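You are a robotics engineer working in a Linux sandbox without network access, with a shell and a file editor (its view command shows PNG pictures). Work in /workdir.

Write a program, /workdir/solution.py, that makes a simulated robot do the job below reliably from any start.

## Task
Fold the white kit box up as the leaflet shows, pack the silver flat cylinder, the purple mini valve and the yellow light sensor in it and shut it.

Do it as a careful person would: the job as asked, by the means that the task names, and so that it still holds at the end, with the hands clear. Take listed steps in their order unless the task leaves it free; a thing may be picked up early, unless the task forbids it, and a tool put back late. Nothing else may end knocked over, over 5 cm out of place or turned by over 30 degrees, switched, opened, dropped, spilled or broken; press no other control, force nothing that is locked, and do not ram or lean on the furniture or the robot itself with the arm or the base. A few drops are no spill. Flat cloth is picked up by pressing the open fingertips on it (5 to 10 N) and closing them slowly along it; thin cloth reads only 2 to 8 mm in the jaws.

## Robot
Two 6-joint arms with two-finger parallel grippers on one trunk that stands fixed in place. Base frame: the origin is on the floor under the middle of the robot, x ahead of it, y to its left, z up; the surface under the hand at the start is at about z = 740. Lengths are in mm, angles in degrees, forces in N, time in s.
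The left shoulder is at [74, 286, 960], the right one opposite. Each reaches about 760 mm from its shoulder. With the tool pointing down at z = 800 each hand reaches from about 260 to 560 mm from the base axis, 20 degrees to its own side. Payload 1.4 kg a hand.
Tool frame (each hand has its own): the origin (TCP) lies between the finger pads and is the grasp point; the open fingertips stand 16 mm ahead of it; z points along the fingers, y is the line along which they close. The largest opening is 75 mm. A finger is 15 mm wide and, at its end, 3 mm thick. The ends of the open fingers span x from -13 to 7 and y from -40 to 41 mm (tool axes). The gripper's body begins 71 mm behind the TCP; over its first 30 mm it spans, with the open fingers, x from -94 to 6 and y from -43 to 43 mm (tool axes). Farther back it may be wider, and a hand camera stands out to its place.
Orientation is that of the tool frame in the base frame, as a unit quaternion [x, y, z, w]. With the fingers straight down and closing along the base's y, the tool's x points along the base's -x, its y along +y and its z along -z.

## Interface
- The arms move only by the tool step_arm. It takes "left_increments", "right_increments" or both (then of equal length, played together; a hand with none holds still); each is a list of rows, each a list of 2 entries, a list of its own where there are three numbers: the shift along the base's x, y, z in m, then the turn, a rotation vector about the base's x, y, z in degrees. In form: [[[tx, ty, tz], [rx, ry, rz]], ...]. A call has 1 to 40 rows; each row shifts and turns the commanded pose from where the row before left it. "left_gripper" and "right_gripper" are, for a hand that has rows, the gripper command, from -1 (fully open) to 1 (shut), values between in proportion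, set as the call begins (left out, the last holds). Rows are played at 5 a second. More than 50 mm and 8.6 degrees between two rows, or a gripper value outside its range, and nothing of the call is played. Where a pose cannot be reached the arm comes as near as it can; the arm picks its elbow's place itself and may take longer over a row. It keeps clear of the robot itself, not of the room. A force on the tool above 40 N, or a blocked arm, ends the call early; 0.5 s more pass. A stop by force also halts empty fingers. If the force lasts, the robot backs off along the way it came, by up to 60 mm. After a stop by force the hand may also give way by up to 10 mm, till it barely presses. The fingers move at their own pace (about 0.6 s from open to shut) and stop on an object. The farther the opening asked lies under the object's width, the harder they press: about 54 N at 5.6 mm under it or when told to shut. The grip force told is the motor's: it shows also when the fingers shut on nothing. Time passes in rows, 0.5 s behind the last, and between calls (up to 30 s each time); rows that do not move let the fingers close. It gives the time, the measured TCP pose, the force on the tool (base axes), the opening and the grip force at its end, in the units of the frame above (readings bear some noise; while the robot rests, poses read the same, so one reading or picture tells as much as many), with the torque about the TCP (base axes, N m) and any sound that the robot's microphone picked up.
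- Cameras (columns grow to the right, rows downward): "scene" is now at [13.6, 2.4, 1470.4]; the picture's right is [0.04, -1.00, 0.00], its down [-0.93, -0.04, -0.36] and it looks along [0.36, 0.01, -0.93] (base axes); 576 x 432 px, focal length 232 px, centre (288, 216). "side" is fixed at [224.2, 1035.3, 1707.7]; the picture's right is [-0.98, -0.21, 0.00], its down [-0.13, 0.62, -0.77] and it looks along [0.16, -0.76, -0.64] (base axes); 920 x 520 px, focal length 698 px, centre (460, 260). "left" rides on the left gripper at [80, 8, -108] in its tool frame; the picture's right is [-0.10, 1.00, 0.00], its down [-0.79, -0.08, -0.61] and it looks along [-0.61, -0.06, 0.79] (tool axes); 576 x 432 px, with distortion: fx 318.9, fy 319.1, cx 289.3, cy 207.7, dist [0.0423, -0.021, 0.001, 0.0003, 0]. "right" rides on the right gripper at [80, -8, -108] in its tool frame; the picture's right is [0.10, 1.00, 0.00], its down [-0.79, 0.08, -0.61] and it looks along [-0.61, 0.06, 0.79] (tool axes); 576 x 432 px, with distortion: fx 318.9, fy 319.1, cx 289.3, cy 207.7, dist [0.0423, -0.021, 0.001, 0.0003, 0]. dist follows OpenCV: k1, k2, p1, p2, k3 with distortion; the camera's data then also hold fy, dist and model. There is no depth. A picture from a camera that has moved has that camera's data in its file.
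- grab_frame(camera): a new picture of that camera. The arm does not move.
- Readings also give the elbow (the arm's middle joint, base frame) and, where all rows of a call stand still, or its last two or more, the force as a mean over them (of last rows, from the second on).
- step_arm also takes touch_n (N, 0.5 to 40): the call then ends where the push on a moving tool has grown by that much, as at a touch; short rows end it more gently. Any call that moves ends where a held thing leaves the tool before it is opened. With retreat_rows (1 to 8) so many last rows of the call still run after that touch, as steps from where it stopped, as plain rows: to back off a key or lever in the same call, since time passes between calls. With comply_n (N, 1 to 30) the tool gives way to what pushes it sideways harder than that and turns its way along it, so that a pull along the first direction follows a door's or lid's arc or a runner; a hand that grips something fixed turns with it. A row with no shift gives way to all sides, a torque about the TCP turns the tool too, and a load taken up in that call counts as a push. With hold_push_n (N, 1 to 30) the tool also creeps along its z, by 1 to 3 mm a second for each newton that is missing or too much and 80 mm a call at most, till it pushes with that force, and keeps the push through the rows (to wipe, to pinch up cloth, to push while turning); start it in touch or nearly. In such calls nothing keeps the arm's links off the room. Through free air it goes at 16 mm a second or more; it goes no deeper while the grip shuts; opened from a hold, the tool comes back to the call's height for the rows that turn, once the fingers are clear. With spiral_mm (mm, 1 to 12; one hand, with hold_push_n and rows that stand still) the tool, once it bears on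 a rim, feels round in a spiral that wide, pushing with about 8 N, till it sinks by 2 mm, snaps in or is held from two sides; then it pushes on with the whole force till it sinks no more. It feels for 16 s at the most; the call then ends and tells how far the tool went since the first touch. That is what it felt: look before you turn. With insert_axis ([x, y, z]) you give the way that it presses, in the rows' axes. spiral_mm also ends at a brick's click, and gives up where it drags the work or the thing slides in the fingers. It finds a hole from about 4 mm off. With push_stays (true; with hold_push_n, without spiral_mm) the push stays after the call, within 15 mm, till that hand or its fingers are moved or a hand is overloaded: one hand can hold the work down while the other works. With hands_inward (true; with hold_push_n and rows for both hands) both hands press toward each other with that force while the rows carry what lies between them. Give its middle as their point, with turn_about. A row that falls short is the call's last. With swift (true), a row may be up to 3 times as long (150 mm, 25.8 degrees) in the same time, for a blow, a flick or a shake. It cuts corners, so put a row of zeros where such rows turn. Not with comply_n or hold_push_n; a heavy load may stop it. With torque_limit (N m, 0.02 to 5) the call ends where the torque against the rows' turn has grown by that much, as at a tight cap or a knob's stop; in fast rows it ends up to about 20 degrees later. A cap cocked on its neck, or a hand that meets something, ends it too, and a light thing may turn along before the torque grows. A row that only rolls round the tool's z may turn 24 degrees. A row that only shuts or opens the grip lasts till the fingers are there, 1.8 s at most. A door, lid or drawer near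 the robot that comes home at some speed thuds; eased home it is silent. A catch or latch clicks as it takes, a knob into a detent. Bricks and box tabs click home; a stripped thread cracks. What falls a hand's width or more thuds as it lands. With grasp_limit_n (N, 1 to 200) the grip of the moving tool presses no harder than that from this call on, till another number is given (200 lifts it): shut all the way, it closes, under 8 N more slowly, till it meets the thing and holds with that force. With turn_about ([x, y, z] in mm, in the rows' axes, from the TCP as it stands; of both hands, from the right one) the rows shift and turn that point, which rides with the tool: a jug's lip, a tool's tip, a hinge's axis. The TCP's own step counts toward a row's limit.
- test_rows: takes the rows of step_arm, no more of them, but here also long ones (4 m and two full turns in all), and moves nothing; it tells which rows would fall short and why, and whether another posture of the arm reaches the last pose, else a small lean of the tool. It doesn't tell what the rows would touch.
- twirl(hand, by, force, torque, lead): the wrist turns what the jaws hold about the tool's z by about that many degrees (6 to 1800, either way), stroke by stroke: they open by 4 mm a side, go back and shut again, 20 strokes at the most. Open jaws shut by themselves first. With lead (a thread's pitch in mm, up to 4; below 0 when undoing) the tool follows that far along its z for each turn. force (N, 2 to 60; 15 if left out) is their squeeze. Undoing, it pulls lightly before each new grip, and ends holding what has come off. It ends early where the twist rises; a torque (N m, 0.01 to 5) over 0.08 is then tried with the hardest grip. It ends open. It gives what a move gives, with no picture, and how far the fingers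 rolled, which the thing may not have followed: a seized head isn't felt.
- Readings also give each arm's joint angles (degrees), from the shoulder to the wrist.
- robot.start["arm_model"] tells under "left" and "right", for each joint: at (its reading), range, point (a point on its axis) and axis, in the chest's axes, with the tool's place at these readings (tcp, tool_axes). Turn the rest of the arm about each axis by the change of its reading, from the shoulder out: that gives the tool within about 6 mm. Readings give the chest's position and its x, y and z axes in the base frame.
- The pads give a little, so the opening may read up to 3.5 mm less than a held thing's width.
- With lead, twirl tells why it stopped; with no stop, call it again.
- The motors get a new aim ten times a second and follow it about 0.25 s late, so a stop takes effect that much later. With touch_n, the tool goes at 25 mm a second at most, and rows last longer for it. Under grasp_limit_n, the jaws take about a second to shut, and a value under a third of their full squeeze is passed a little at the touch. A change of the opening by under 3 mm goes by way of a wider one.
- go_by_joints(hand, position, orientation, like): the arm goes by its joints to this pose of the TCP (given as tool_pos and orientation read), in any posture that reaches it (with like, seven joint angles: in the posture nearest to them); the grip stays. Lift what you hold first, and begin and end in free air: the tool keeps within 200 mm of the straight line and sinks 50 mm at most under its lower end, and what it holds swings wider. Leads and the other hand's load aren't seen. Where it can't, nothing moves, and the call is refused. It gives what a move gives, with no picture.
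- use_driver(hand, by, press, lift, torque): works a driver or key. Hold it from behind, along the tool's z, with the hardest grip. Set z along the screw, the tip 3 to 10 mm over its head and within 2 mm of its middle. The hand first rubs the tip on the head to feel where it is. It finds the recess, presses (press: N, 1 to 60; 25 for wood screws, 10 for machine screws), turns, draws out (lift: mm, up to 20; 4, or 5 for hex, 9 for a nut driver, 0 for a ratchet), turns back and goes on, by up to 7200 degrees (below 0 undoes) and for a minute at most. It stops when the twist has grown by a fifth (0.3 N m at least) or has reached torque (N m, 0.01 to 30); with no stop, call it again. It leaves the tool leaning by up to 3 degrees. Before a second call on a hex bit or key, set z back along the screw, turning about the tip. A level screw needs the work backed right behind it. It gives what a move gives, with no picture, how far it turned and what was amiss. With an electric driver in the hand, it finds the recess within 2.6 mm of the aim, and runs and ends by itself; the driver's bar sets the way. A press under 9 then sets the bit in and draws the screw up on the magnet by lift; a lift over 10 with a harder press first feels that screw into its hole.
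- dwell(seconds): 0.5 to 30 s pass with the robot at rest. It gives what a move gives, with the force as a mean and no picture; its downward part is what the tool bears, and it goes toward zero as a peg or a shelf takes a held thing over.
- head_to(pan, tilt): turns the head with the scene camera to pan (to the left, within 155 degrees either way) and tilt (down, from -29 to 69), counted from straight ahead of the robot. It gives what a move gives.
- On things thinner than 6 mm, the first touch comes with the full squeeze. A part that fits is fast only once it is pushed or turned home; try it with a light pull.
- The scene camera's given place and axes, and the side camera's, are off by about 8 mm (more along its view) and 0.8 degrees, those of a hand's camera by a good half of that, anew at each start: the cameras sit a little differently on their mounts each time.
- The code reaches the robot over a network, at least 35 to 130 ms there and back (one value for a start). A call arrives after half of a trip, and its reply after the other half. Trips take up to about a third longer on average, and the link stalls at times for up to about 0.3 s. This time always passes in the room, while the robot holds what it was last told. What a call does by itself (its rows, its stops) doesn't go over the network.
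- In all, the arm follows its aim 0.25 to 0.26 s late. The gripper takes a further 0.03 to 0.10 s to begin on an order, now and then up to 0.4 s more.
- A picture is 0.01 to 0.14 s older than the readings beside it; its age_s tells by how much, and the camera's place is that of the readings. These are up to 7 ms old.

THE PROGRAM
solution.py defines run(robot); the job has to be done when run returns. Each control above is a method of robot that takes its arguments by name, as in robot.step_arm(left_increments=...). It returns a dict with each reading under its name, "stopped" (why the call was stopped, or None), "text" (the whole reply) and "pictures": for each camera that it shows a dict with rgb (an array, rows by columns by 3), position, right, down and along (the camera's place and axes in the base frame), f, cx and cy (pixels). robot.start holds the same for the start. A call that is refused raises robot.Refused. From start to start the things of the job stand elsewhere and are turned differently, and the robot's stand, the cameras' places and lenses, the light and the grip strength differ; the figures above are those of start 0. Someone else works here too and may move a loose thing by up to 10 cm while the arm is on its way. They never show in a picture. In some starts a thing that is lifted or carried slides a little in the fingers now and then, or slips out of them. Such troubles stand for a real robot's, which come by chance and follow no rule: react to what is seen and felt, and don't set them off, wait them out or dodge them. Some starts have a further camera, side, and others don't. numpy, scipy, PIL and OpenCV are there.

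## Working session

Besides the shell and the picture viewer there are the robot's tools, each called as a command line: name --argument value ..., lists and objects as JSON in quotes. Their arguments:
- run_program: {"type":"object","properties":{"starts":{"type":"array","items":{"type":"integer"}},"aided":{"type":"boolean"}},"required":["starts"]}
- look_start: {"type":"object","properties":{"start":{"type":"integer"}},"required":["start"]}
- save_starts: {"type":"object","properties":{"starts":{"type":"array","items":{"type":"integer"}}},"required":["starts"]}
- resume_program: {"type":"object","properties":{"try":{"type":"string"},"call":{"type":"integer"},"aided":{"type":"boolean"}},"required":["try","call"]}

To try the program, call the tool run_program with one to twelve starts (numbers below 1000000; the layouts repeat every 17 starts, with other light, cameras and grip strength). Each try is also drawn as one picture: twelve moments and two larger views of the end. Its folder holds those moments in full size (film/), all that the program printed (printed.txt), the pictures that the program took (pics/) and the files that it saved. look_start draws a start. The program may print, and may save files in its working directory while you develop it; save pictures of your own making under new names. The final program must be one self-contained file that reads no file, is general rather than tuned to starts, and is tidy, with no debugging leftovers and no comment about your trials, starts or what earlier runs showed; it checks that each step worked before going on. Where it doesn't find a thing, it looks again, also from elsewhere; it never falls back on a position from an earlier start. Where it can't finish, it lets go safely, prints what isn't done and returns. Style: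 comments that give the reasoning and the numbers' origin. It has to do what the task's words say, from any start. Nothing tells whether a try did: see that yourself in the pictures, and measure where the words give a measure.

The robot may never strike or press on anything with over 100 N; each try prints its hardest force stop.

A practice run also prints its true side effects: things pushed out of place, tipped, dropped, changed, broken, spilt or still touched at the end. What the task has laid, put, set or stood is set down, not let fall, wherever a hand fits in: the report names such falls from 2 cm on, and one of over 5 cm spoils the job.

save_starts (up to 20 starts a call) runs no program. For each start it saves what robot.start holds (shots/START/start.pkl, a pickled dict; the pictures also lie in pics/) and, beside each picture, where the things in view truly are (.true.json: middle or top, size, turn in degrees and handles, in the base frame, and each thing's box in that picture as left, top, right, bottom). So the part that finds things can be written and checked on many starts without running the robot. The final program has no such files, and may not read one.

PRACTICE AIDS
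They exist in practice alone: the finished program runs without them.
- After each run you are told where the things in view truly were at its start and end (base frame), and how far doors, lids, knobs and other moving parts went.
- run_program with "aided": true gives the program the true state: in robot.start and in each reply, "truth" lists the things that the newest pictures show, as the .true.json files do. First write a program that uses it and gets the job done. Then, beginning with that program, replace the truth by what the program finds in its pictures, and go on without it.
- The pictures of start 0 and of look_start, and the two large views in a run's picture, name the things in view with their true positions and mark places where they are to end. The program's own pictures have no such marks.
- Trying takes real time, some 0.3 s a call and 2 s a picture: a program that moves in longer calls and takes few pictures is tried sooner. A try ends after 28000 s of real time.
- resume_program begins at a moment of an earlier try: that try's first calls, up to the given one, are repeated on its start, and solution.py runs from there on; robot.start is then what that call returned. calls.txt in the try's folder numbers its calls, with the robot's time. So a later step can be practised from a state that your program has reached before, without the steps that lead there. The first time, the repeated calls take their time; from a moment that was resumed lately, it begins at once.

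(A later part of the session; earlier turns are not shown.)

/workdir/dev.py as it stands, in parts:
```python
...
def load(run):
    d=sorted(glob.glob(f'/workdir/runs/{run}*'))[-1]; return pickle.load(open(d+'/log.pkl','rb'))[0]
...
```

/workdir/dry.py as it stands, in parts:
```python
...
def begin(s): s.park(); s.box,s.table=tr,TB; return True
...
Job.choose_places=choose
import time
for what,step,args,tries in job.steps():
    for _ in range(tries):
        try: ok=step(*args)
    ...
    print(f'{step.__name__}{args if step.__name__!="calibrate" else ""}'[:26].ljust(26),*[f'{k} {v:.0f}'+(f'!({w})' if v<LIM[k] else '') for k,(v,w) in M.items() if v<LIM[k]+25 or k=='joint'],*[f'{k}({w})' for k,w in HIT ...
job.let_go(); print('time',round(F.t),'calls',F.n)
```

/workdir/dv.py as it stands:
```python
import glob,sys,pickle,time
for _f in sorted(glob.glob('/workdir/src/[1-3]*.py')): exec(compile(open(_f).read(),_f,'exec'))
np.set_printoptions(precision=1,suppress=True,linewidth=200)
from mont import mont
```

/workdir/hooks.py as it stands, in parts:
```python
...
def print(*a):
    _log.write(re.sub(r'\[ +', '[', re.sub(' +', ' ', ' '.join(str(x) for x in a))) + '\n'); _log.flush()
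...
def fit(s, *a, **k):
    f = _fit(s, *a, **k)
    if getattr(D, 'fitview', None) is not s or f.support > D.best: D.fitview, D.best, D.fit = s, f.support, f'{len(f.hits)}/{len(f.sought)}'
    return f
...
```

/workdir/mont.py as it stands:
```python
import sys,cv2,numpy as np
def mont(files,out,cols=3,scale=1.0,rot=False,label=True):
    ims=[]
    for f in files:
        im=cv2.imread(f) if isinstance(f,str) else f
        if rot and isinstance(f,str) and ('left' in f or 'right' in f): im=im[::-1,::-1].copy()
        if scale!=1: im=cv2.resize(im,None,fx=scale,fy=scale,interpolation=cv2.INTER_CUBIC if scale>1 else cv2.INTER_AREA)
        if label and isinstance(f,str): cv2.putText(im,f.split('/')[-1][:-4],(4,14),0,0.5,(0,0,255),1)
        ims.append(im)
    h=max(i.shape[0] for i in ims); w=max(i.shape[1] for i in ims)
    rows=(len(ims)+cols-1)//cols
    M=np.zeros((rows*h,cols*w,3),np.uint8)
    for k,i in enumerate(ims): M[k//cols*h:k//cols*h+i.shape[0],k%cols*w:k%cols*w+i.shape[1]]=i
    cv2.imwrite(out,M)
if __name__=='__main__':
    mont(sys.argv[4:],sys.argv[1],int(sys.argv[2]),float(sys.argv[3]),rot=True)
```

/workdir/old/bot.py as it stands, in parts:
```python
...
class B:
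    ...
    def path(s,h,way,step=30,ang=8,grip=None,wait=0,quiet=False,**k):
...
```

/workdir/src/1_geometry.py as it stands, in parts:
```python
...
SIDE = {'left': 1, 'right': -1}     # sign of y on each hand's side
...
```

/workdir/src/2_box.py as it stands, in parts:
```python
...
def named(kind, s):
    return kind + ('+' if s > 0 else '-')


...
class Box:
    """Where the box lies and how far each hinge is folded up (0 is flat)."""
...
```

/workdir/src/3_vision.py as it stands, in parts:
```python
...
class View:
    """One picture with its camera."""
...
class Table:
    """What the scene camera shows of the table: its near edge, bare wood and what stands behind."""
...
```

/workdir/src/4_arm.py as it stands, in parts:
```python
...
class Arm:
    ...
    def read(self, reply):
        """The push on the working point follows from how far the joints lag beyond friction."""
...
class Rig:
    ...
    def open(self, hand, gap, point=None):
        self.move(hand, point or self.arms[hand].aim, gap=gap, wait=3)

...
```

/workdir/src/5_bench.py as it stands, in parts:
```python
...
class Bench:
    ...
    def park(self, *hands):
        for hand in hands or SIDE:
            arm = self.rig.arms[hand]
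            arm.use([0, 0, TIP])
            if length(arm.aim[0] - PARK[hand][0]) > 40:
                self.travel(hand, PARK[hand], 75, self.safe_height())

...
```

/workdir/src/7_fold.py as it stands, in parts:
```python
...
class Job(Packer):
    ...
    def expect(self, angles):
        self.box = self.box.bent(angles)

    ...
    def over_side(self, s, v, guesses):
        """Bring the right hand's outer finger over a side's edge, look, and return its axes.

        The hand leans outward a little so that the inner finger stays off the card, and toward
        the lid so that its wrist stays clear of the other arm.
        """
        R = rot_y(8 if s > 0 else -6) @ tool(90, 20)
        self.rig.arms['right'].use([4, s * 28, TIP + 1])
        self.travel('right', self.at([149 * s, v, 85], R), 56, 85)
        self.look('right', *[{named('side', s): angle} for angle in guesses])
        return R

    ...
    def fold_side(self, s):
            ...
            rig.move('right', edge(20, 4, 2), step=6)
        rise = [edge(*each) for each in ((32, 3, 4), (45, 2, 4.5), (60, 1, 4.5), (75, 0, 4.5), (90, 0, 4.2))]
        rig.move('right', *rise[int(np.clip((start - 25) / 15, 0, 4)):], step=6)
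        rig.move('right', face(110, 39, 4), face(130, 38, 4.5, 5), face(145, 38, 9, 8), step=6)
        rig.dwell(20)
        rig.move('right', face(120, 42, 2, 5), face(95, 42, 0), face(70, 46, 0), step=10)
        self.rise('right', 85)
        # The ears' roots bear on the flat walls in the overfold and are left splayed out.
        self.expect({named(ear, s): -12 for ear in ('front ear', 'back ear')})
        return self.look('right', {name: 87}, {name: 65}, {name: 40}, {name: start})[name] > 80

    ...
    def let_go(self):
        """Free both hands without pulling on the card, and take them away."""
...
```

```bash
cd /workdir && grep -n "^def " steps.py && sed -n 1,125p steps.py
```

```text
2:def rel(b,h): return b.box.R.T@(b.arm[h].tip()[0]-b.box.p)+[0,0,1.5]
3:def at(b,p,R,F=(0,0,0)):
6:def rise(b,h,height,gap=None):
8:def hold(b,h,u,v,R,force=25,clear=70,z=0):
11:def polar(a): t=np.radians(a); return np.array([np.cos(t),0,np.sin(t)]),np.array([-np.sin(t),0,np.cos(t)])
12:def edge_pad(b,s,gap,lean,tilt=20):
14:def crease_side(b,s,top=40):
28:def fold_side(b,s):
41:def fold_ear(b,h,s,peak=155):
57:def front_pose(angles,r=48.1):
61:def lift_front(b):
71:def raise_front(b):
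84:def roll_front(b):
94:def rep(b,h,t=''):
96:def spot(b,name,uvw,**angles):
98:def lift_lid(b):
110:def raise_lid(b):
123:def fold_wing(b,s,peak=152,skew=0):
137:def fold_flap(b,peak=98,skew=18,low=12):
146:def shift_box(b,x,y,yaw):
151:def hold_front(b):
154:def push_lid(b):
165:def tuck_flap(b):
173:def tuck2(b):
PARK={h:([250,420*SIDE[h],960],tool(30*SIDE[h])) for h in SIDE}
def rel(b,h): return b.box.R.T@(b.arm[h].tip()[0]-b.box.p)+[0,0,1.5]
def at(b,p,R,F=(0,0,0)):
    """a way point given in the box's axes, with heights counted from the table"""
    return b.box.p+b.box.R@(np.asarray(p,float)-[0,0,CARD/2]),b.box.R@R,b.box.R@np.asarray(F,float)
def rise(b,h,height,gap=None):
    p,R=b.arm[h].aim; b.move(h,(p,R),([*p[:2],max(p[2],TABLE+height)],R),gap=gap)
def hold(b,h,u,v,R,force=25,clear=70,z=0):
    b.arm[h].use([2,0,TIP]); b.swing(h,*at(b,[u,v,clear+20],R)[:2],gap=0)
    b.move(h,at(b,[u,v,z+14],R)); b.settle(h); b.move(h,at(b,[u,v,z+2],R),at(b,[u,v,z+3],R,[0,0,-force]),step=4); rep(b,h,'held')
def polar(a): t=np.radians(a); return np.array([np.cos(t),0,np.sin(t)]),np.array([-np.sin(t),0,np.cos(t)])
def edge_pad(b,s,gap,lean,tilt=20):
    R=RY(s*lean)@tool(90,tilt); b.arm['right'].use([4,s*np.sign(R[0,1])*gap/2,TIP+1]); return R
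def crease_side(b,s,top=40):
    """creases the side opposite to s"""
    h='right'; M=np.array([s,1,1]); V=-20; G=56; lean=8 if s>0 else 6; name='side'+'+-'[s<0]; a0=b.box.angle[name]
    hold(b,'left',-s*116,V+25,tool(-90 if s>0 else -70,30),20); R=edge_pad(b,s,G,lean); O=np.zeros(3)
    to=lambda p,F=(0,0,0):at(b,M*p+O,R,M*F)
    b.swing(h,*to([150,V,85])[:2],gap=G); b.look(h,tag='crease'); b.move(h,to([150,V,22])); b.settle(h); rep(b,h,'over')
    down=np.array([0,0,-1.*(a0<6)]); b.move(h,to([148,V,2]+3*down),to([148,V,2]+2*down,4*down),step=5); rep(b,h,'down')
    b.move(h,to([139,V,2]+2*down,[-3,0,0]+3*down),to([139,V,2]+2*down,[-6,0,0]+2*down),step=4); O[:]=(rep(b,h,'push')-M*[140,V,0])*[1,1,0]
    def arc(a,f,g): e,n=polar(a); return to([-91.5,V,0]+231.5*e,-f*e+g*n)
    b.move(h,arc(2,6,.4),arc(5,6,1),step=5); rep(b,h,'a5')
    b.move(h,*[arc(a,6,1.5) for a in np.linspace(10,top,5)],step=12); rep(b,h,'top')
    b.move(h,*[arc(a,4,0) for a in np.linspace(top-8,10,4)],arc(7,2,0),step=20); O[:]=0
    b.move(h,to([152,V,25]),to([150,V,85]),to([120,V-110,110])); rep(b,h,'off'); rise(b,'left',80)
    b.box=b.box.but(**{'side'+'+-'[s>0]:13.})
def fold_side(b,s):
    h='right'; M=np.array([s,1,1]); V=-45; G=56; name='side'+'+-'[s<0]; lean=8 if s>0 else 6; R=edge_pad(b,s,G,lean)
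    to=lambda p,F=(0,0,0),lean=lean:at(b,M*p,RY(s*lean)@tool(90,20),M*F)
    b.swing(h,*to([149,V,85])[:2],gap=G); b.look(h,[name],tag='side'); b.move(h,to([149,V,22])); b.settle(h); rep(b,h,'over')
    b.move(h,to([148,V,1]),step=5); b.move(h,to([138,V,1],[-1,0,0]),to([138,V,2],[-5,0,0]),step=4); rep(b,h,'push')
    def edge(a,f,g): e,n=polar(a); return to([91.5,V,1.5-8]+48.5*e-1.5*n,-f*e+g*n)
    def arc(a,r,g,lean=lean): e,n=polar(a); return to([91.5,V,1.5]+r*e-1.5*n,g*n,lean)
    for tag,way in (('a45',[edge(20,4,2),edge(32,3,4),edge(45,2,4.5)]),('a90',[edge(60,1,4.5),edge(75,0,4.5),edge(90,0,4.2)]),
                    ('a145',[arc(110,39,4),arc(130,38,4.5,12),arc(145,38,9,15)])):
        b.move(h,*way,step=6); b.box=b.box.but(**{name:int(tag[1:])}); rep(b,h,tag)
    b.dwell(20); rep(b,h,'held')
    b.move(h,arc(120,42,2,12),arc(95,42,0),arc(70,46,0),step=10); b.box=b.box.but(**{name:87,'fear'+name[-1]:-12,'bear'+name[-1]:-12}); rep(b,h,'back')
    rise(b,h,85)
def fold_ear(b,h,s,peak=155):
    t=SIDE[h]; name=('fear' if t<0 else 'bear')+'+-'[s<0]; side='side'+name[-1]; b.arm[h].use([0,0,TIP]); Z=35; r=42 if s>0 else 36
    e0=b.box.angle[name]; M=np.array([s,t,1])
    def to(e,z=Z,turn=None):
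        d=lambda e:M*[-np.sin(np.radians(e)),np.cos(np.radians(e)),0]
        wide=-s*d(e if turn is None else turn); hinge=M*[91.5+40*np.cos(np.radians(b.box.angle[side])),78.3,z]
        return at(b,hinge+r*d(e),tool(np.degrees(np.arctan2(wide[1],wide[0])),max(z-60,0)/3*(s>0)))
    def fits(e): p,R,_=to(e0,95,e); return margin(h,p-R@[0,0,TIP],R)>10
    e1=next(e for e in np.arange(e0,e0+70,3) if fits(e))
    b.swing(h,*to(e0,95,e1)[:2],gap=36); b.look(h,[name,side],tag=name); e0=b.box.angle[name]; b.move(h,to(e0,62,e1)); b.settle(h); b.move(h,to(e0,Z,e1),step=10); rep(b,h,f'astride {e1:.0f}')
    b.move(h,to(e1),gap=0,wait=7,grasp_limit_n=20); rep(b,h,f'pinch {b.arm[h].gap}')
    b.move(h,*[to(e) for e in np.linspace(e1,90,8)[1:]],ang=7); b.box=b.box.but(**{name:90}); rep(b,h,'e90')
    b.move(h,*[to(e) for e in np.linspace(90,peak,6)[1:]],ang=7); b.box=b.box.but(**{name:peak}); rep(b,h,'peak')
    b.dwell(14)
    b.move(h,*[to(e) for e in np.linspace(peak,90,6)[1:]],ang=7); b.box=b.box.but(**{name:90}); rep(b,h,'back')
    b.move(h,to(90),gap=36,wait=3); rep(b,h,'open'); b.move(h,to(90,60)); rep(b,h,'z60'); b.move(h,to(90,95)); rep(b,h,'up')
def front_pose(angles,r=48.1):
    """(v, z) of the point r along the inner wall, and the wall's direction"""
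    w=np.radians(np.cumsum(angles)); d=np.c_[0*w,-np.cos(w),np.sin(w)]
    return np.array([0,-81.5,1.5])+[48,6.9,r]@d,d[2],np.array([0,d[2,2],-d[2,1]])
def lift_front(b):
    h='right'; G=20; U=np.array([-10,0,0]); b.arm[h].use([1,-G/2,TIP]); O=np.zeros(3)
    to=lambda p,F=(0,0,0),lean=45:at(b,U+O+p,RX(lean)@DOWN,F)
    b.swing(h,*to([0,-195,90])[:2],gap=G); b.look(h,tag='front'); b.move(h,to([0,-195,22])); b.settle(h); rep(b,h,'over')
    b.move(h,to([0,-194,1]),to([0,-194,2],[0,0,-4]),step=5); rep(b,h,'down')
    b.move(h,to([0,-184,2],[0,3,-3]),to([0,-184,2],[0,8,-2]),step=4); O[:]=(rep(b,h,'push')-U-[0,-184.5,0])*[1,1,0]
    def arc(w,f,g): p,d,n=front_pose([w,0,0]); return to(p,-f*d+g*n)
    b.move(h,arc(4,8,.5),arc(10,8,1.5),step=5); rep(b,h,'w10')
    b.move(h,arc(20,8,2),arc(30,7,2),arc(45,6,2),step=8); rep(b,h,'w45')
    b.move(h,arc(35,3,1),arc(22,1,0),step=10); O[:]=0; b.move(h,to([0,-195,35])); b.box=b.box.but(front=14); rep(b,h,'off')
def raise_front(b):
    h='right'; G=20; U=np.array([-10,0,0]); b.arm[h].use([1,-G/2,TIP])
    def edge(w,lean,g,off=0):
        p,d,n=front_pose(w); R=RX(lean)@DOWN; return at(b,U+p-1.5*n+R@[0,-off,11],R,g*n)
    def face(w,lean,g):
        p,d,n=front_pose(w,37); return at(b,U+p-1.5*n,RX(lean)@DOWN,g*n)
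    w0=b.box.angle['front']; b.move(h,edge([w0,0,0],40,0,8),step=8); rep(b,h,'under')
    b.move(h,edge([w0,0,0],40,0),edge([30,6,6],32,2),edge([45,7,7],25,2),edge([60,7,7],18,2),step=8); b.box=b.box.but(front=60); rep(b,h,'w60')
    b.move(h,edge([75,7,7],10,2),face([90,7,7],10,2.2),step=8); b.box=b.box.but(front=90); rep(b,h,'w90')
    b.move(h,face([90,20,14],10,3.5),face([90,35,25],10,4),face([90,50,40],10,4.5),step=6); b.box=b.box.but(top=50,inner=40); rep(b,h,'t90')
    b.dwell(5); rep(b,h,'held')
    b.move(h,face([90,35,25],10,2),face([80,25,20],10,1),face([60,20,15],10,0),face([40,15,10],10,0),step=12); b.box=b.box.but(front=52,top=24,inner=18); rep(b,h,'back')
    rise(b,h,115)
def roll_front(b):
    h='right'; G=55; U=np.array([-10,0,0]); b.arm[h].use([1,G/2,TIP]); w0=[b.box.angle[k] for k in('front','top','inner')]
    def face(w,lean,g,off=0,up=0):
        p,d,n=front_pose(w,37); return at(b,U+p-(1.5+off+5*abs(n[1]))*n+[0,0,up],RX(lean)@DOWN,g*n)
    b.move(h,face(w0,10,0,12,35),gap=G); b.move(h,face(w0,10,0,10)); rep(b,h,'behind')
    b.move(h,face(w0,10,0),face([72,30,22],10,1),face([90,36,28],8,2),step=8); b.box=b.box.but(front=90); rep(b,h,'w90')
    b.move(h,face([90,45,35],4,3.5),face([90,55,45],0,4.5),step=6); b.box=b.box.but(top=55,inner=45); rep(b,h,'level')
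    for g,z in ((46,38),(36,25),(22,17),(0,15)):
        b.arm[h].use([1,-max(g,10)/2,TIP]); b.move(h,at(b,U+[0,-83,z],DOWN,[0,3,-4 if g>30 else 0]),gap=g,step=4,wait=3,grasp_limit_n=30); b.box=b.box.but(top=90,inner=60); rep(b,h,f'g{g} {b.arm[h].gap}')
    b.box=b.box.but(top=90,inner=90); b.move(h,at(b,U+[0,-83,15],DOWN),gap=30,wait=3); rep(b,h,'open'); rise(b,h,100); rep(b,h,'up')
def rep(b,h,t=''):
    print(b.n,t,rel(b,h),'load',b.box.R.T@b.arm[h].load,state(b)); b.mark(b.n,True); return rel(b,h)
def spot(b,name,uvw,**angles):
    R,p=b.box.but(**angles).frames(); i=NAMES.index(name); return p[i]+R[i]@np.asarray(uvw,float),R[i]
def lift_lid(b):
    h='left'; G=24; U=30; b.arm[h].use([1,G/2,TIP]); O=np.zeros(3)
    to=lambda p,F=(0,0,0),lean=45:at(b,O+p,RX(-lean)@DOWN,F)
    b.swing(h,*to([U,335,90])[:2],gap=G); b.look(h,tag='lid'); b.move(h,to([U,335,22])); b.settle(h); rep(b,h,'over')
    b.move(h,to([U,331,1]),to([U,331,2],[0,0,-2]),step=5); rep(b,h,'down')
    b.move(h,to([U,323,2],[0,-1,-1.5]),to([U,323,2],[0,-3,-1.5]),to([U,323,2],[0,-5,-1]),step=2); O[:]=(rep(b,h,'push')-[U,323.5,0])*[1,1,0]
    def arc(a,f,g):
        t=np.radians(a); d,n=np.array([0,np.cos(t),np.sin(t)]),np.array([0,-np.sin(t),np.cos(t)])
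        return to([U,81.5,1.5]+(242-a*a/250)*d,g*n-f*d)
    b.move(h,arc(2,5,.5),arc(5,4.5,1),step=5); rep(b,h,'b5')
    b.move(h,arc(12,4,1),arc(22,3.5,1),arc(32,3.5,1),step=12); rep(b,h,'b32')
    b.move(h,arc(22,3,.5),arc(12,2,0),step=15); O[:]=0; b.move(h,to([U,350,45])); b.box=b.box.but(lid=10); rep(b,h,'off')
def raise_lid(b):
    h='left'; G=40; U=25; b.arm[h].use([1,G/2,TIP]); w0=np.array([b.box.angle['back'],b.box.angle['lid']])
    def edge(w,lean,off=0):
        R=b.box.R@RX(-lean)@DOWN; return spot(b,'flap',[U,323.5,-1.5],back=w[0],lid=w[1],flap=0)[0]+R@[0,0,17]+b.box.R@[0,off,0],R
    b.move(h,edge(w0,50,40),gap=G); b.pic(h,'lid'); b.move(h,edge(w0,50),step=10); rep(b,h,'under')
    b.move(h,*[edge(w0+t*([20,22]-w0),50) for t in(.33,.67,1)],step=12); b.box=b.box.but(back=20,lid=22); rep(b,h,'raised')
    b.arm[h].use([0,0,TIP]); T=np.array([[-1,0,0],[0,0,-1],[0,-1,0.]])
    def to(back,lid,flap,off=0,f=0): p,R=spot(b,'flap',[U,323.5-20+off,0],back=back,lid=lid,flap=flap); return p,R@T,R@[0,f,0]
    b.move(h,to(20,22,0),gap=0,wait=7,step=4,grasp_limit_n=40); rep(b,h,f'pinch {b.arm[h].gap}')
    b.move(h,to(35,18,-8,f=2),to(50,18,-15,f=2),step=12); b.box=b.box.but(back=50,lid=18); rep(b,h,'b50')
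    b.move(h,*[to(a,l,f,f=2) for a,l,f in((60,18,-22),(70,18,-30),(80,19,-38),(91,22,-48))],step=15); b.box=b.box.but(back=90,lid=26); b.pic('side'); rep(b,h,'b90')
    b.move(h,*[to(a,l,f) for a,l,f in((80,20,-38),(70,18,-30),(55,16,-24),(42,14,-18))],step=20); b.box=b.box.but(back=42,lid=14,flap=-18); rep(b,h,'back')
    b.move(h,to(42,14,-18),gap=30,wait=3); b.move(h,to(42,14,-18,45)); rep(b,h,'off')
def fold_wing(b,s,peak=152,skew=0):
    h='left'; name='wing'+'+-'[s<0]; b.arm[h].use([0,0,TIP]); k=np.radians(skew); r=32; back=b.box.angle['back']
    z=np.array([-s*np.sin(k),-np.cos(k),0]); x=np.array([-s*np.cos(k),np.sin(k),0]); T=np.c_[x,np.cross(z,x),z]
```

```bash
cd /workdir && sed -i 's/use(\[4, s \* 28, TIP + 1\])/use([4, -s * 28, TIP + 1])/' src/7_fold.py && sed -n 125,200p steps.py && sed -n 93,97p src/5_bench.py && V=1 python3 dry.py 0 | grep -A12 -m1 "loosen_side:49"
```

```text
    z=np.array([-s*np.sin(k),-np.cos(k),0]); x=np.array([-s*np.cos(k),np.sin(k),0]); T=np.c_[x,np.cross(z,x),z]
    def to(e,off=0,turn=None):
        p,_=spot(b,name,[s*(87+r),277.5-.4*r-13+off,0],**{name:e,'back':back}); return p,spot(b,name,[0,0,0],**{name:e if turn is None else turn,'back':back})[1]@T
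    def fits(e): p,R=to(0,45,e); return margin(h,p-R@[0,0,TIP],R)>6
    e1=next(e for e in np.arange(0 if s>0 else 30,60,3) if fits(e))
    p,R=to(0,55,e1); b.swing(h,p+[40,0,50],R,gap=44); b.move(h,(p,R)); b.pic(h,name); b.move(h,to(0,25,e1)); b.settle(h); b.move(h,to(0,0,e1),step=10); rep(b,h,f'astride {e1:.0f}')
    b.move(h,to(e1),gap=0,wait=7,grasp_limit_n=40); rep(b,h,f'pinch {b.arm[h].gap}')
    b.move(h,*[to(e) for e in np.linspace(e1,90,8)[1:]],ang=7); b.box=b.box.but(**{name:90}); rep(b,h,'e90')
    b.move(h,*[to(e) for e in np.linspace(90,peak,6)[1:]],ang=7); b.box=b.box.but(**{name:peak}); rep(b,h,'peak')
    b.dwell(20); rep(b,h,'held')
    b.move(h,*[to(e) for e in np.linspace(peak,90,6)[1:]],ang=7); b.box=b.box.but(**{name:90}); rep(b,h,'back')
    b.move(h,to(90),gap=25,wait=3); b.move(h,to(90,80)); rep(b,h,'up')
def fold_flap(b,peak=98,skew=18,low=12):
    h='left'; b.arm[h].use([0,0,TIP]); back=b.box.angle['back']; f0=b.box.angle['flap']; T=RZ(skew)@np.array([[-1,0,0],[0,0,-1],[0,-1,0.]])
    def to(e,back,off=0): p,R=spot(b,'flap',[-10,323.5-20+off,0],flap=e,back=back); return p,R@T
    b.swing(h,*to(f0,back,55),gap=44); b.pic(h,'flap'); b.move(h,to(f0,back,35)); b.settle(h); b.move(h,to(f0,back),step=10); rep(b,h,'astride')
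    b.move(h,to(f0,back),gap=0,wait=7,grasp_limit_n=40); rep(b,h,f'pinch {b.arm[h].gap}')
    b.move(h,*[to(e,np.interp(e,[30,peak],[back,low])) for e in np.linspace(f0,peak,12)[1:]],ang=7); b.box=b.box.but(back=low,flap=peak); b.pic('side'); rep(b,h,'peak')
    b.dwell(5)
    b.move(h,*[to(e,a) for e,a in zip(np.linspace(peak,55,5),np.linspace(low,28,5))][1:],ang=7); b.box=b.box.but(back=28,flap=55); rep(b,h,'back')
    b.move(h,to(55,28),gap=30,wait=3); b.move(h,to(55,28,45)); rep(b,h,'up')
def shift_box(b,x,y,yaw):
    h='right'; b.arm[h].use([1,0,TIP]); to=lambda z:at(b,[-10,-78,z],DOWN)
    b.move(h,to(70),gap=30); b.move(h,to(26)); b.move(h,to(26),gap=0,wait=7,grasp_limit_n=25); rep(b,h,'pinch')
    b.box=Box(x,y,yaw).but(**b.box.angle); b.move(h,to(26),step=12,ang=3); b.settle(h); rep(b,h,'shifted')
    b.move(h,to(26),gap=30,wait=3); b.move(h,to(85))
def hold_front(b):
    h='right'; R=RY(-15)@RX(42)@DOWN; a=b.arm[h]; rise(b,h,90); a.use([1,0,TIP]); b.swing(h,*at(b,[-10,-80,85],R)[:2],gap=0)
    b.move(h,at(b,[-10,-74,62],R)); b.settle(h); b.move(h,at(b,[-10,-74,51],R),at(b,[-10,-74,51],R,[0,0,-10]),step=4); rep(b,h,'held')
def push_lid(b):
    h='left'; b.arm[h].use([1,0,TIP]); w0=b.box.angle['back'],b.box.angle['lid']
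    def to(back,lid,r,f=0,off=0):
        p,R=spot(b,'lid',[0,129.6+r,-1.5-2-off],back=back,lid=lid); pitch=np.interp(back+lid,[35,60,115,152],[8,20,40,50])
        return p,b.box.R@RX(pitch-90)@DOWN,f*R[:,2]
    p,R,_=to(*w0,110,off=15); back=R@[0,0,-1]
    b.swing(h,p+110*back+[0,0,70],R,gap=0); b.move(h,(p+90*back,R),(p,R)); b.settle(h); rep(b,h,'behind')
    b.move(h,to(*w0,110),to(45,14,97,1.3),to(55,16,90,1.5),to(65,17,82,1.7),to(78,20,76,2),to(90,24,75,2.3),step=12); b.box=b.box.but(back=90,lid=24); b.pic('side'); rep(b,h,'upright')
    b.move(h,to(90,32,76,2.7),to(90,40,77,3),to(90,48,78,3),to(90,54,78,3),step=6); b.box=b.box.but(lid=54); b.pic('side'); rep(b,h,'l54')
    p,R=b.arm['right'].aim; b.move('right',(p,R),(p+b.box.R@[0,-40,25],R),(p+b.box.R@[0,-60,70],R))
    b.move(h,to(90,62,78,3),step=5); b.box=b.box.but(lid=62); b.pic('side'); rep(b,h,'l62')
def tuck_flap(b):
    h='right'; G=60; b.arm[h].use([1,-G/2,TIP]); O=np.zeros(3); to=lambda v,z,f=0,g=0,t=0:at(b,O+[0,v,z],RX(t)@DOWN,[0,f,-g])
    b.swing(h,*to(-105,160)[:2],gap=G); b.pic(h,'tuck'); b.move(h,to(-101,125,t=4)); b.settle(h); b.move(h,to(-99,102,0,1.3,4),step=6); b.box=b.box.but(lid=66); rep(b,h,'on lid')
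    l='left'; p,R=b.arm[l].aim; R=tool(-90,41); b.arm[l].use([-5,0,TIP]); b.move(l,b.arm[l].aim,(p+b.box.R@[0,50,25],b.arm[l].aim[1]),at(b,[0,120,90],b.box.R.T@b.arm[l].aim[1])); b.swing(l,*at(b,[0,120,50],R)[:2],gap=50); b.move(l,at(b,[0,96,16],R)); b.settle(l)
    b.move(l,at(b,[0,88,11],R),step=4); b.settle(l); b.move(l,at(b,[0,88,7.5],R,[0,0,-4]),at(b,[0,88,7.5],R,[0,-2,-15]),step=4); O[1]=rep(b,l,'stop')[1]-88; b.pic('side'); rep(b,h,'backed')
    b.move(h,to(-90,95,0,1.3,4),to(-85,89,.5,1.4,4),step=5); b.pic('side'); rep(b,h,'touch')
    b.move(h,to(-78,87,4,2.2,3),to(-70,85,7,2.8,2),to(-61,84,9,3.3),step=3); b.box=b.box.but(lid=67,flap=110); b.pic('side'); rep(b,h,'folded')
    tuck2(b)
def tuck2(b):
    h='right'; a=b.arm[h]; H=b.box.p+b.box.R@[0,86,48]; p,R=a.tip(); turn=np.degrees((rel(b,h)[2]-60)/140); p0,R0=a.aim; F=a.force
    about=lambda t:(lambda Q:(H+Q@(p0+(p-p0)*[0,0,1]-H),Q@R0,Q@F))(b.box.R@RX(t)@b.box.R.T)
    tilt=lambda:print('   tilt',rotvec(b.box.R.T@a.tip()[1]@DOWN.T))
    tilt(); b.move(h,about(turn),step=3,ang=1.5); b.box=b.box.but(lid=78); b.pic('side'); rep(b,h,'entered'); tilt()
    a.use([1,30,TIP]); p,R=a.tip(); a.point=np.array([1,37.5,TIP]); a.aim=(p-R@[0,-7.5,0],R); down=np.array([0,0,-1.])
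    b.move(h,(p,R,2.4*down),gap=75,step=2,wait=3); b.pic('side'); rep(b,h,'free'); tilt()
    R=b.box.R@RX(-3)@DOWN; b.move(h,(p,R,3*down),ang=3); b.pic('side'); rep(b,h,'level'); tilt()
    p[2]=TABLE+51; b.move(h,(p,R,6*down),(p,R,14*down),step=3); b.box=b.box.but(lid=90,flap=90); b.pic('side'); rep(b,h,'shut'); tilt()
    rise(b,h,120); rise(b,'left',120); b.dwell(5); b.pic('side'); rep(b,h,'end'); b.dwell(30); b.pic('side'); rep(b,h,'later')
        self.rig.move(hand, self.at([u, v, z + 14], R))
        self.rig.settle(hand)
        self.rig.move(hand, self.at([u, v, z + 2], R), self.at([u, v, z + 3], R, -push * UP), step=4)
        self.pins[hand] = (u, v)

    loosen_side:49/pin:92 l[-116.    5.   90.] z[ 0. -5. -9.] q[ 58.  19. 117.  18.  74. -28.]
    loosen_side:49/pin:93 l[-116.    5.   14.] z[ 0. -5. -9.] q[ 58.  30. 122.   1.  74. -28.]
    loosen_side:49/pin:95 l[-116.    5.    3.] z[ 0. -5. -9.] q[ 58.  32. 123.  -0.  74. -28.]
    loosen_side:50/over_side:38 r[149. -20.  85.] z[-1.  3. -9.] q[ 25.  57.  51.  71.  68. -63.]
    loosen_side:60 r[150. -20.  22.] z[-1.  3. -9.] q[ 25.  60.  58.  60.  68. -63.]
    loosen_side:64 r[148. -20.   0.] z[-1.  3. -9.] q[ 25.  62.  61.  56.  68. -63.]
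    loosen_side:65 r[139. -20.   0.] z[-1.  3. -9.] q[ 26.  60.  65.  54.  68. -63.]
    loosen_side:68 r[138. -20.  20.] z[-1.  3. -9.] q[ 26.  58.  65.  57.  68. -63.]
    loosen_side:69 r[ 85. -20. 149.] z[-1.  3. -9.] q[ 29.  38.  70.  70.  68. -60.]
    loosen_side:70 r[137. -20.  28.] z[-1.  3. -9.] q[ 26.  57.  64.  58.  68. -63.]
    loosen_side:72 r[ 120. -130.  110.] z[-1.  3. -9.] q[ 13.  40.  76.  68.  68. -76.]
    loosen_side:73/rise:62 l[-116.    5.   80.] z[ 0. -5. -9.] q[ 58.  20. 118.  16.  74. -28.]
    loosen_side:74/travel:67 l[-116.    5.   90.] z[ 0. -5. -9.] q[ 58.  19. 117.  18.  74. -28.]Traceback (most recent call last):
  File "/workdir/dry.py", line 99, in <module>
    try: ok=step(*args)
            ~~~~^^^^^^^
  File "/workdir/src/7_fold.py", line 235, in roll_front
    rig.move('right', face(start, 10, 0), face([72, 30, 22], 10, 1), face([90, 36, 28], 8, 2), step=8)
    ~~~~~~~~^^^^^^^^^^^^^^^^^^^^^^^^^^^^^^^^^^^^^^^^^^^^^^^^^^^^^^^^^^^^^^^^^^^^^^^^^^^^^^^^^^^^^^^^^^
  File "/workdir/src/4_arm.py", line 306, in move
    self.play({hand: self.arms[hand].line(way, step, turn)},
    ~~~~~~~~~^^^^^^^^^^^^^^^^^^^^^^^^^^^^^^^^^^^^^^^^^^^^^^^
              None if gap is None else {hand: gap}, wait, **options)
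              ^^^^^^^^^^^^^^^^^^^^^^^^^^^^^^^^^^^^^^^^^^^^^^^^^^^^^^
  File "/workdir/dry.py", line 61, in play
    if V: print('   ',w,*[f'{h[0]}{np.round(job.box.local(s.arms[h].aim[0]) if job.box else 0)} z{np.round(job.box.R.T@s.arms[h].aim[1][:,2]*10) if job.box else 0} q{np.round(s.arms[h].goal)}' for h in plans])
          ~~~~~^^^^^^^^^^^^^^^^^^^^^^^^^^^^^^^^^^^^^^^^^^^^^^^^^^^^^^^^^^^^^^^^^^^^^^^^^^^^^^^^^^^^^^^^^^^^^^^^^^^^^^^^^^^^^^^^^^^^^^^^^^^^^^^^^^^^^^^^^^^^^^^^^^^^^^^^^^^^^^^^^^^^^^^^^^^^^^^^^^^^^^^^^^^^^^^^^^
BrokenPipeError: [Errno 32] Broken pipe
```

```bash
cd /workdir && grep -h -m6 "held\|shift\|over" runs/03[2-5]*/log.txt | cut -c1-220 | head -20; grep -n "shift\|360" runs/033*/solution.py | tail -8 | cut -c1-200; python3 dry.py 0 2>&1 | head -14
```

```text
49 held [-115.1    9.8    2.8] load [ -0.5  -0.4 -21.5] box [368.0, -79.0, 741.0] 2.0  
52 over [149.7 -21.2  21.7] load [-0.1  0.3 -0.5] box [368.0, -79.0, 741.0] 2.0  
62 held [114.8   8.    5.1] load [  0.4  -0.6 -21.9] box [367.0, -80.0, 741.0] 2.0  side-=12
68 over [-149.6  -19.6   24. ] load [-0.2 -0.4  1. ] box [367.0, -80.0, 741.0] 2.0  side-=12
79 held [-19.3  45.6   0.7] load [ -0.2   0.9 -24.2] box [368.0, -80.0, 741.0] 2.0  side+=11 side-=13
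83 over [150.9 -46.2  21.4] load [ 0.1  0.6 -0.7] box [369.0, -81.0, 741.0] 2.0  side+=11 side-=13
110 over [-145.3  -47.7   20.5] load [ 0.3  0.2 -0.9] box [371.0, -81.0, 741.0] 3.0  bear+=-13 bear-=1 side+=79 side-=38 wing-=1
127 held 1 [-57.8 -44.   25.1] load [  6.7   0.8 -15.4] box [371.0, -81.0, 741.0] 3.0  bear+=-12 bear-=-18 fear+=-12 fear-=-18 side+=79 side-=143
130 held 10 [-57.9 -43.5  24.6] load [  6.6   1.  -15.9] box [372.0, -81.0, 741.0] 3.0  bear+=-12 bear-=-20 fear+=-12 fear-=-20 side+=79 side-=143
133 held 20 [-56.5 -44.5  23.8] load [ 4.9  0.3 -9.1] box [372.0, -82.0, 741.0] 3.0  bear+=-12 bear-=-24 fear+=-12 fear-=-24 side+=79 side-=145
136 held 30 [-55.8 -45.4  23.2] load [ 4.7  0.2 -8.5] box [373.0, -82.0, 741.0] 3.0  bear+=-12 bear-=-25 fear+=-12 fear-=-25 side+=79 side-=145
140 over [114.5 -47.7  46.3] load [ 0.3  0.8 -3.5] box [373.0, -82.0, 741.0] 3.0  bear+=-12 bear-=-11 fear+=-12 side+=70 side-=86 wing-=1
49 held [-115.4    9.7    2.9] load [ -0.4  -0.5 -21.7] box [367.0, -79.0, 741.0] 2.0  
52 over [150.7 -21.1  23.1] load [ 0.1  0.4 -1.4] box [368.0, -79.0, 741.0] 2.0  
62 held [114.7   7.4   5.4] load [ -0.   -0.2 -21.2] box [367.0, -80.0, 742.0] 2.0  side-=12
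68 over [-149.2  -19.1   24.1] load [ 0.4  0.5 -1.5] box [367.0, -80.0, 741.0] 2.0  bear-=1 side-=12
79 held [-16.8  46.5   1.5] load [ -0.6   0.4 -25.3] box [368.0, -80.0, 741.0] 2.0  bear+=1 bear-=1 side+=11 side-=16 wing-=1
82 over [149.6 -45.7  22.4] load [-0.2  0.5 -0.7] box [368.0, -80.0, 741.0] 2.0  bear+=1 bear-=1 side+=11 side-=16 wing-=1
139:        """sigma: how far shift (mm), turn and hinges (degrees) are expected to be off"""
begin()                    joint 9
   sights right 4
   sights left 4
calibrate                  joint 9
places [360. -55.   0.] [ 400. -103.   16.] edge 200.0 far 596.0 box [ 336. -121.   -1.] {'pur': array([ 571., -339.,  -53.]), 'yel': array([ 548., -484.,  134.]), 'sil': array([525., 406.,  67.])} 0.0
clear_the_way()           
slide(array([360., -55.,   joint 9 plate 45 table 25
   sights right 8
   sights left 8
calibrate                  joint 9 plate 39
loosen_side(-1,)           joint 10 plate 11!(loosen_side:49/pin:95) table 20
loosen_side(1,)            joint 17 plate 6!(loosen_side:60) table 20
fold_side(1,)              joint 18 plate 50 table 17
fold_side(-1,)             joint 27 plate 7!(fold_side:104) table 22
```

```bash
cd /workdir && cat > t2.py <<'EOF'
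from dv import *
ys=np.arange(-400,401,50); print('   ',ys)
for s in range(17):
    st=pickle.load(open(f'shots/{s}/start.pkl','rb')); import json
    tj=json.load(open(glob.glob(f'shots/{s}/pics/*scene*.true.json')[0])); tj=tj if isinstance(tj,list) else tj.get('things',tj)
    o=[(t['name'][:7],np.round(t.get('centre',t.get('top',[0,0])))[:2],round(t.get('yaw',0))) for t in tj if not t['name'].startswith('white kit box ') and 'now' not in t]
    print(s,*[f'{n.split()[0]}{p.astype(int)}{y}' for n,p,y in o])
    import os
    if not os.path.exists(f'runs/054_start{s}'): continue
    e=pickle.load(open(f'runs/054_start{s}/log.pkl','rb'))[0][0]
    T={t['name']:t for t in e['reply']['truth']}; k=T['white kit box']; tr=Box(*k['centre'][:2],k['yaw']); v=View(e['reply']['pictures']['scene'])
    f=v.fit(tr,(12,8,5,3),[8,8,10,.8,.8,.8]); Q=tr.R@f.box.R.T; v.p,v.R=tr.p+Q@(v.p-f.box.p),Q@v.R; TB=Table(v,tr)
    print('    edge',TB.edge,np.interp(ys,TB.YS,TB.far).astype(int))
EOF
python3 t2.py
```

```text
    [-400 -350 -300 -250 -200 -150 -100  -50    0   50  100  150  200  250  300  350  400]
0 white[ 336 -121]-1 silver[525 406]67 purple[ 571 -339]-53 yellow[ 548 -484]134
    edge 200.0 [900 900 876 706 596 596 604 612 624 636 644 656 664 886 900 900 900]
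1 white[ 361 -165]17 silver[340 213]-105 purple[ 221 -440]-33 yellow[ 432 -480]3
    edge 188.0 [660 592 592 596 604 608 612 616 624 628 844 844 844 844 844 844 844]
2 white[390 -73]-13 silver[456 459]-155 purple[ 542 -310]167 yellow[ 410 -438]-159
3 white[457  -3]-20 silver[665 311]170 purple[ 536 -342]-178 yellow[ 480 -275]-21
    edge 288.0 [996 996 996 996 752 752 752 756 756 756 760 760 764 860 996 996 996]
4 white[324 -35]-157 silver[293 281]-16 purple[ 448 -438]-86 yellow[ 474 -546]-90
    edge 192.0 [544 544 544 548 552 552 556 556 560 848 848 848 848 848 848 848 848]
5 white[ 493 -190]-17 silver[338 274]-35 purple[ 569 -447]-62 yellow[ 373 -406]-100
    edge 248.0 [696 696 696 696 688 688 688 688 688 954 956 956 956 956 956 956 960]
6 white[300 -13]-24 silver[227 378]-116 purple[ 503 -236]-118 yellow[ 327 -366]58
    edge 188.0 [852 852 852 852 848 848 848 538 536 540 544 552 560 568 576 580 612]
7 white[324 -52]33 silver[463 328]-22 purple[ 412 -339]96 yellow[ 331 -421]110
    edge 188.0 [848 848 848 842 588 572 560 540 528 512 492 484 484 598 732 840 840]
8 white[514  21]19 silver[426 498]175 purple[ 614 -292]3 yellow[ 417 -302]24
    edge 248.0 [952 952 952 948 948 878 696 692 692 692 692 692 688 688 688 816 948]
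9 white[349 -75]2 silver[301 320]-109 purple[ 376 -560]-61 yellow[ 538 -286]55
10 white[361 -88]20 silver[465 328]-55 purple[ 432 -361]-96 yellow[ 320 -408]22
11 white[479 -99]-136 silver[380 427]-16 purple[ 409 -312]-151 yellow[ 374 -413]142
    edge 292.0 [996 996 996 996 780 772 764 752 744 732 724 716 716 834 996 996 996]
12 white[368 -83]25 silver[475 228]171 purple[ 423 -385]94 yellow[ 324 -333]62
    edge 196.0 [896 816 676 668 664 656 652 644 640 628 628 798 896 900 900 896 896]
13 white[ 363 -124]-13 silver[399 359]74 purple[ 303 -345]-53 yellow[ 538 -354]138
14 white[322  -9]-138 silver[317 239]-30 purple[ 470 -418]-152 yellow[ 377 -485]-18
    edge 192.0 [844 848 848 848 844 588 580 576 568 556 548 540 528 528 592 730 844]
15 white[437 -46]-165 silver[268 185]145 purple[ 398 -374]160 yellow[ 263 -436]-113
    edge 196.0 [792 664 664 664 664 664 660 660 660 660 884 892 896 896 896 896 896]
16 white[ 479 -164]7 silver[405 323]-18 purple[ 364 -378]179 yellow[ 327 -501]-94
```

```bash
cd /workdir && python3 - <<'EOF'
s=open('dry.py').read()
s=s.replace("import time\nfor what,step","import time\nif __name__=='__main__':\n for what,step").replace("job.let_go(); print('time'"," job.let_go(); print('time'")
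open('dry.py','w').write(s)
EOF
cat > sweep.py <<'EOF'
"""sweep.py START phase 'xs' 'ys' 'yaws' : margins per place"""
import sys; A=sys.argv[2:]; sys.argv=sys.argv[:2]
import dry; from dry import *
phase=A[0]; job.begin()
for x,y,yaw in product(*[map(float,a.split(',')) for a in A[1:4]]):
    job.box=Box(x,y,yaw); job.work_place=job.lid_place=np.array([x,y,yaw]); job.pins.clear(); out=[]
    if phase=='s': steps=[(job.loosen_side,-1),(job.loosen_side,1),(job.fold_side,1),(job.fold_side,-1)]+[(job.fold_ear,*a) for a in(('right',-1),('right',1),('left',1),('left',-1))]+[(job.loosen_front,),(job.raise_front,),(job.roll_front,)]
    else:
        job.expect({**{named(k,s):90 for k in('side','front ear','back ear') for s in(1,-1)},'front':90,'top':82,'inner':98}); steps=[(job.loosen_lid,),(job.raise_lid,),(job.fold_wing,1),(job.fold_wing,-1),(job.fold_flap,),(job.shut,)]
    M.clear(); W={}
    for st,*a in steps:
        try: st(*a)
        except Setback as e: out.append('X:'+[f'{x.name}{a}:{x.lineno}' for x in traceback.extract_tb(e.__traceback__)][1]); [REC[h].clear() for h in SIDE]; job.let_go()
        for k,(v,w) in M.items():
            if v<W.get(k,(999,))[0]: W[k]=(v,w.split('/')[0].replace('fold_','').replace('loosen_','l')+''.join(str(i)[0] for i in a))
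        M.clear()
    job.park()
    print(int(x),int(y),int(yaw),*[f'{k} {W[k][0]:.0f} {W[k][1]}' for k in('joint','arms','plate','leaf')],*out,flush=True)
EOF
(python3 sweep.py 7 s 368,385,400 -55,-90 0,10 > /tmp/a.txt &  python3 sweep.py 7 l 385,400 -103,-140,-175 16,28 > /tmp/b.txt; wait); cat /tmp/a.txt /tmp/b.txt
```

```text
368 -55 0 joint 8 lside:69- arms 44 lside:691 plate 14 lside:601 leaf 10 lside:64-
368 -55 10 joint -0 lside:50- arms 48 ear:147l- plate 4 lside:641 leaf -23 lside:491 X:loosen_side[-1]:72
368 -90 0 joint 9 lside:69- arms 47 lside:691 plate 14 lside:601 leaf 20 lside:64-
368 -90 10 joint 2 lside:69- arms 49 ear:122r- plate 7 lside:601 leaf 22 lside:64-
385 -55 0 joint 5 lside:69- arms 44 lside:691 plate 31 lside:601 leaf -7 lside:64-
385 -55 10 joint 9 let_go:552- arms 47 lside:681 plate 21 lside:641 leaf -35 lside:491 X:loosen_side[-1]:50 X:loosen_side[1]:75 X:fold_side[1]:83
385 -90 0 joint 5 lside:69- arms 47 lside:691 plate 30 lside:601 leaf 3 lside:64-
385 -90 10 joint 9 let_go:551l1 arms 46 ear:147l- plate 21 lside:641 leaf -47 lside:491 X:loosen_side[-1]:50 X:loosen_side[1]:75 X:fold_side[1]:83 X:fold_ear['left', 1]:141
400 -55 0 joint 9 let_go:552- arms 44 lside:691 plate 42 lside:641 leaf -55 lside:491 X:loosen_side[-1]:50 X:loosen_side[1]:75 X:fold_side[1]:83 X:fold_ear['left', 1]:139
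400 -55 10 joint 5 ear:151l1 arms 44 ear:147l- plate 35 lside:49- leaf -46 lside:491 X:loosen_side[-1]:50 X:loosen_side[1]:75 X:fold_side[1]:83 X:fold_ear['right', 1]:141
400 -90 0 joint -1 lside:72- arms 46 lside:691 plate 45 lside:601 leaf -31 let_go:552l1 X:fold_ear['left', 1]:141
400 -90 10 joint 7 let_go:551l1 arms 44 ear:147l- plate 35 lside:641 leaf -59 lside:491 X:loosen_side[-1]:50 X:loosen_side[1]:75 X:fold_side[1]:83 X:fold_ear['left', 1]:141
385 -103 16 joint 7 shut:443 arms 8 raise_lid:350 plate 0 shut:443 leaf 28 wing:3791
385 -103 28 joint 0 flap:398 arms 2 raise_lid:350 plate 0 llid:309 leaf 96 wing:3771 X:fold_flap[]:399 X:shut[]:443
385 -140 16 joint -2 shut:443 arms 6 raise_lid:350 plate 0 shut:443 leaf 24 wing:3771
385 -140 28 joint 3 let_go:552 arms 2 raise_lid:350 plate 0 llid:309 leaf 94 wing:3791 X:fold_flap[]:398 X:shut[]:443
385 -175 16 joint 4 let_go:552 arms 6 raise_lid:350 plate 7 wing:377- leaf 24 wing:3771 X:shut[]:443
385 -175 28 joint 3 let_go:552 arms 2 raise_lid:350 plate 0 llid:309 leaf 94 wing:3791 X:fold_flap[]:398 X:shut[]:443
400 -103 16 joint 7 shut:443 arms 7 raise_lid:350 plate 9 wing:377- leaf 13 wing:3791
400 -103 28 joint 1 flap:398 arms 1 raise_lid:350 plate 0 llid:309 leaf 81 wing:3771 X:fold_flap[]:399 X:shut[]:443
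400 -140 16 joint 2 shut:443 arms 6 raise_lid:350 plate 10 shut:443 leaf 9 wing:3771
400 -140 28 joint -0 shut:443 arms 1 raise_lid:350 plate 0 llid:309 leaf 79 wing:3791 X:fold_flap[]:398 X:shut[]:443
400 -175 16 joint 5 let_go:551 arms 132 let_go:551 plate 0 let_go:551 leaf -49 wing:3771 X:raise_lid[]:350 X:fold_wing[1]:379 X:fold_wing[-1]:374 X:fold_flap[]:398 X:shut[]:443
400 -175 28 joint 1 flap:404 arms 2 raise_lid:350 plate 0 llid:309 leaf 79 wing:3791 X:shut[]:443
```

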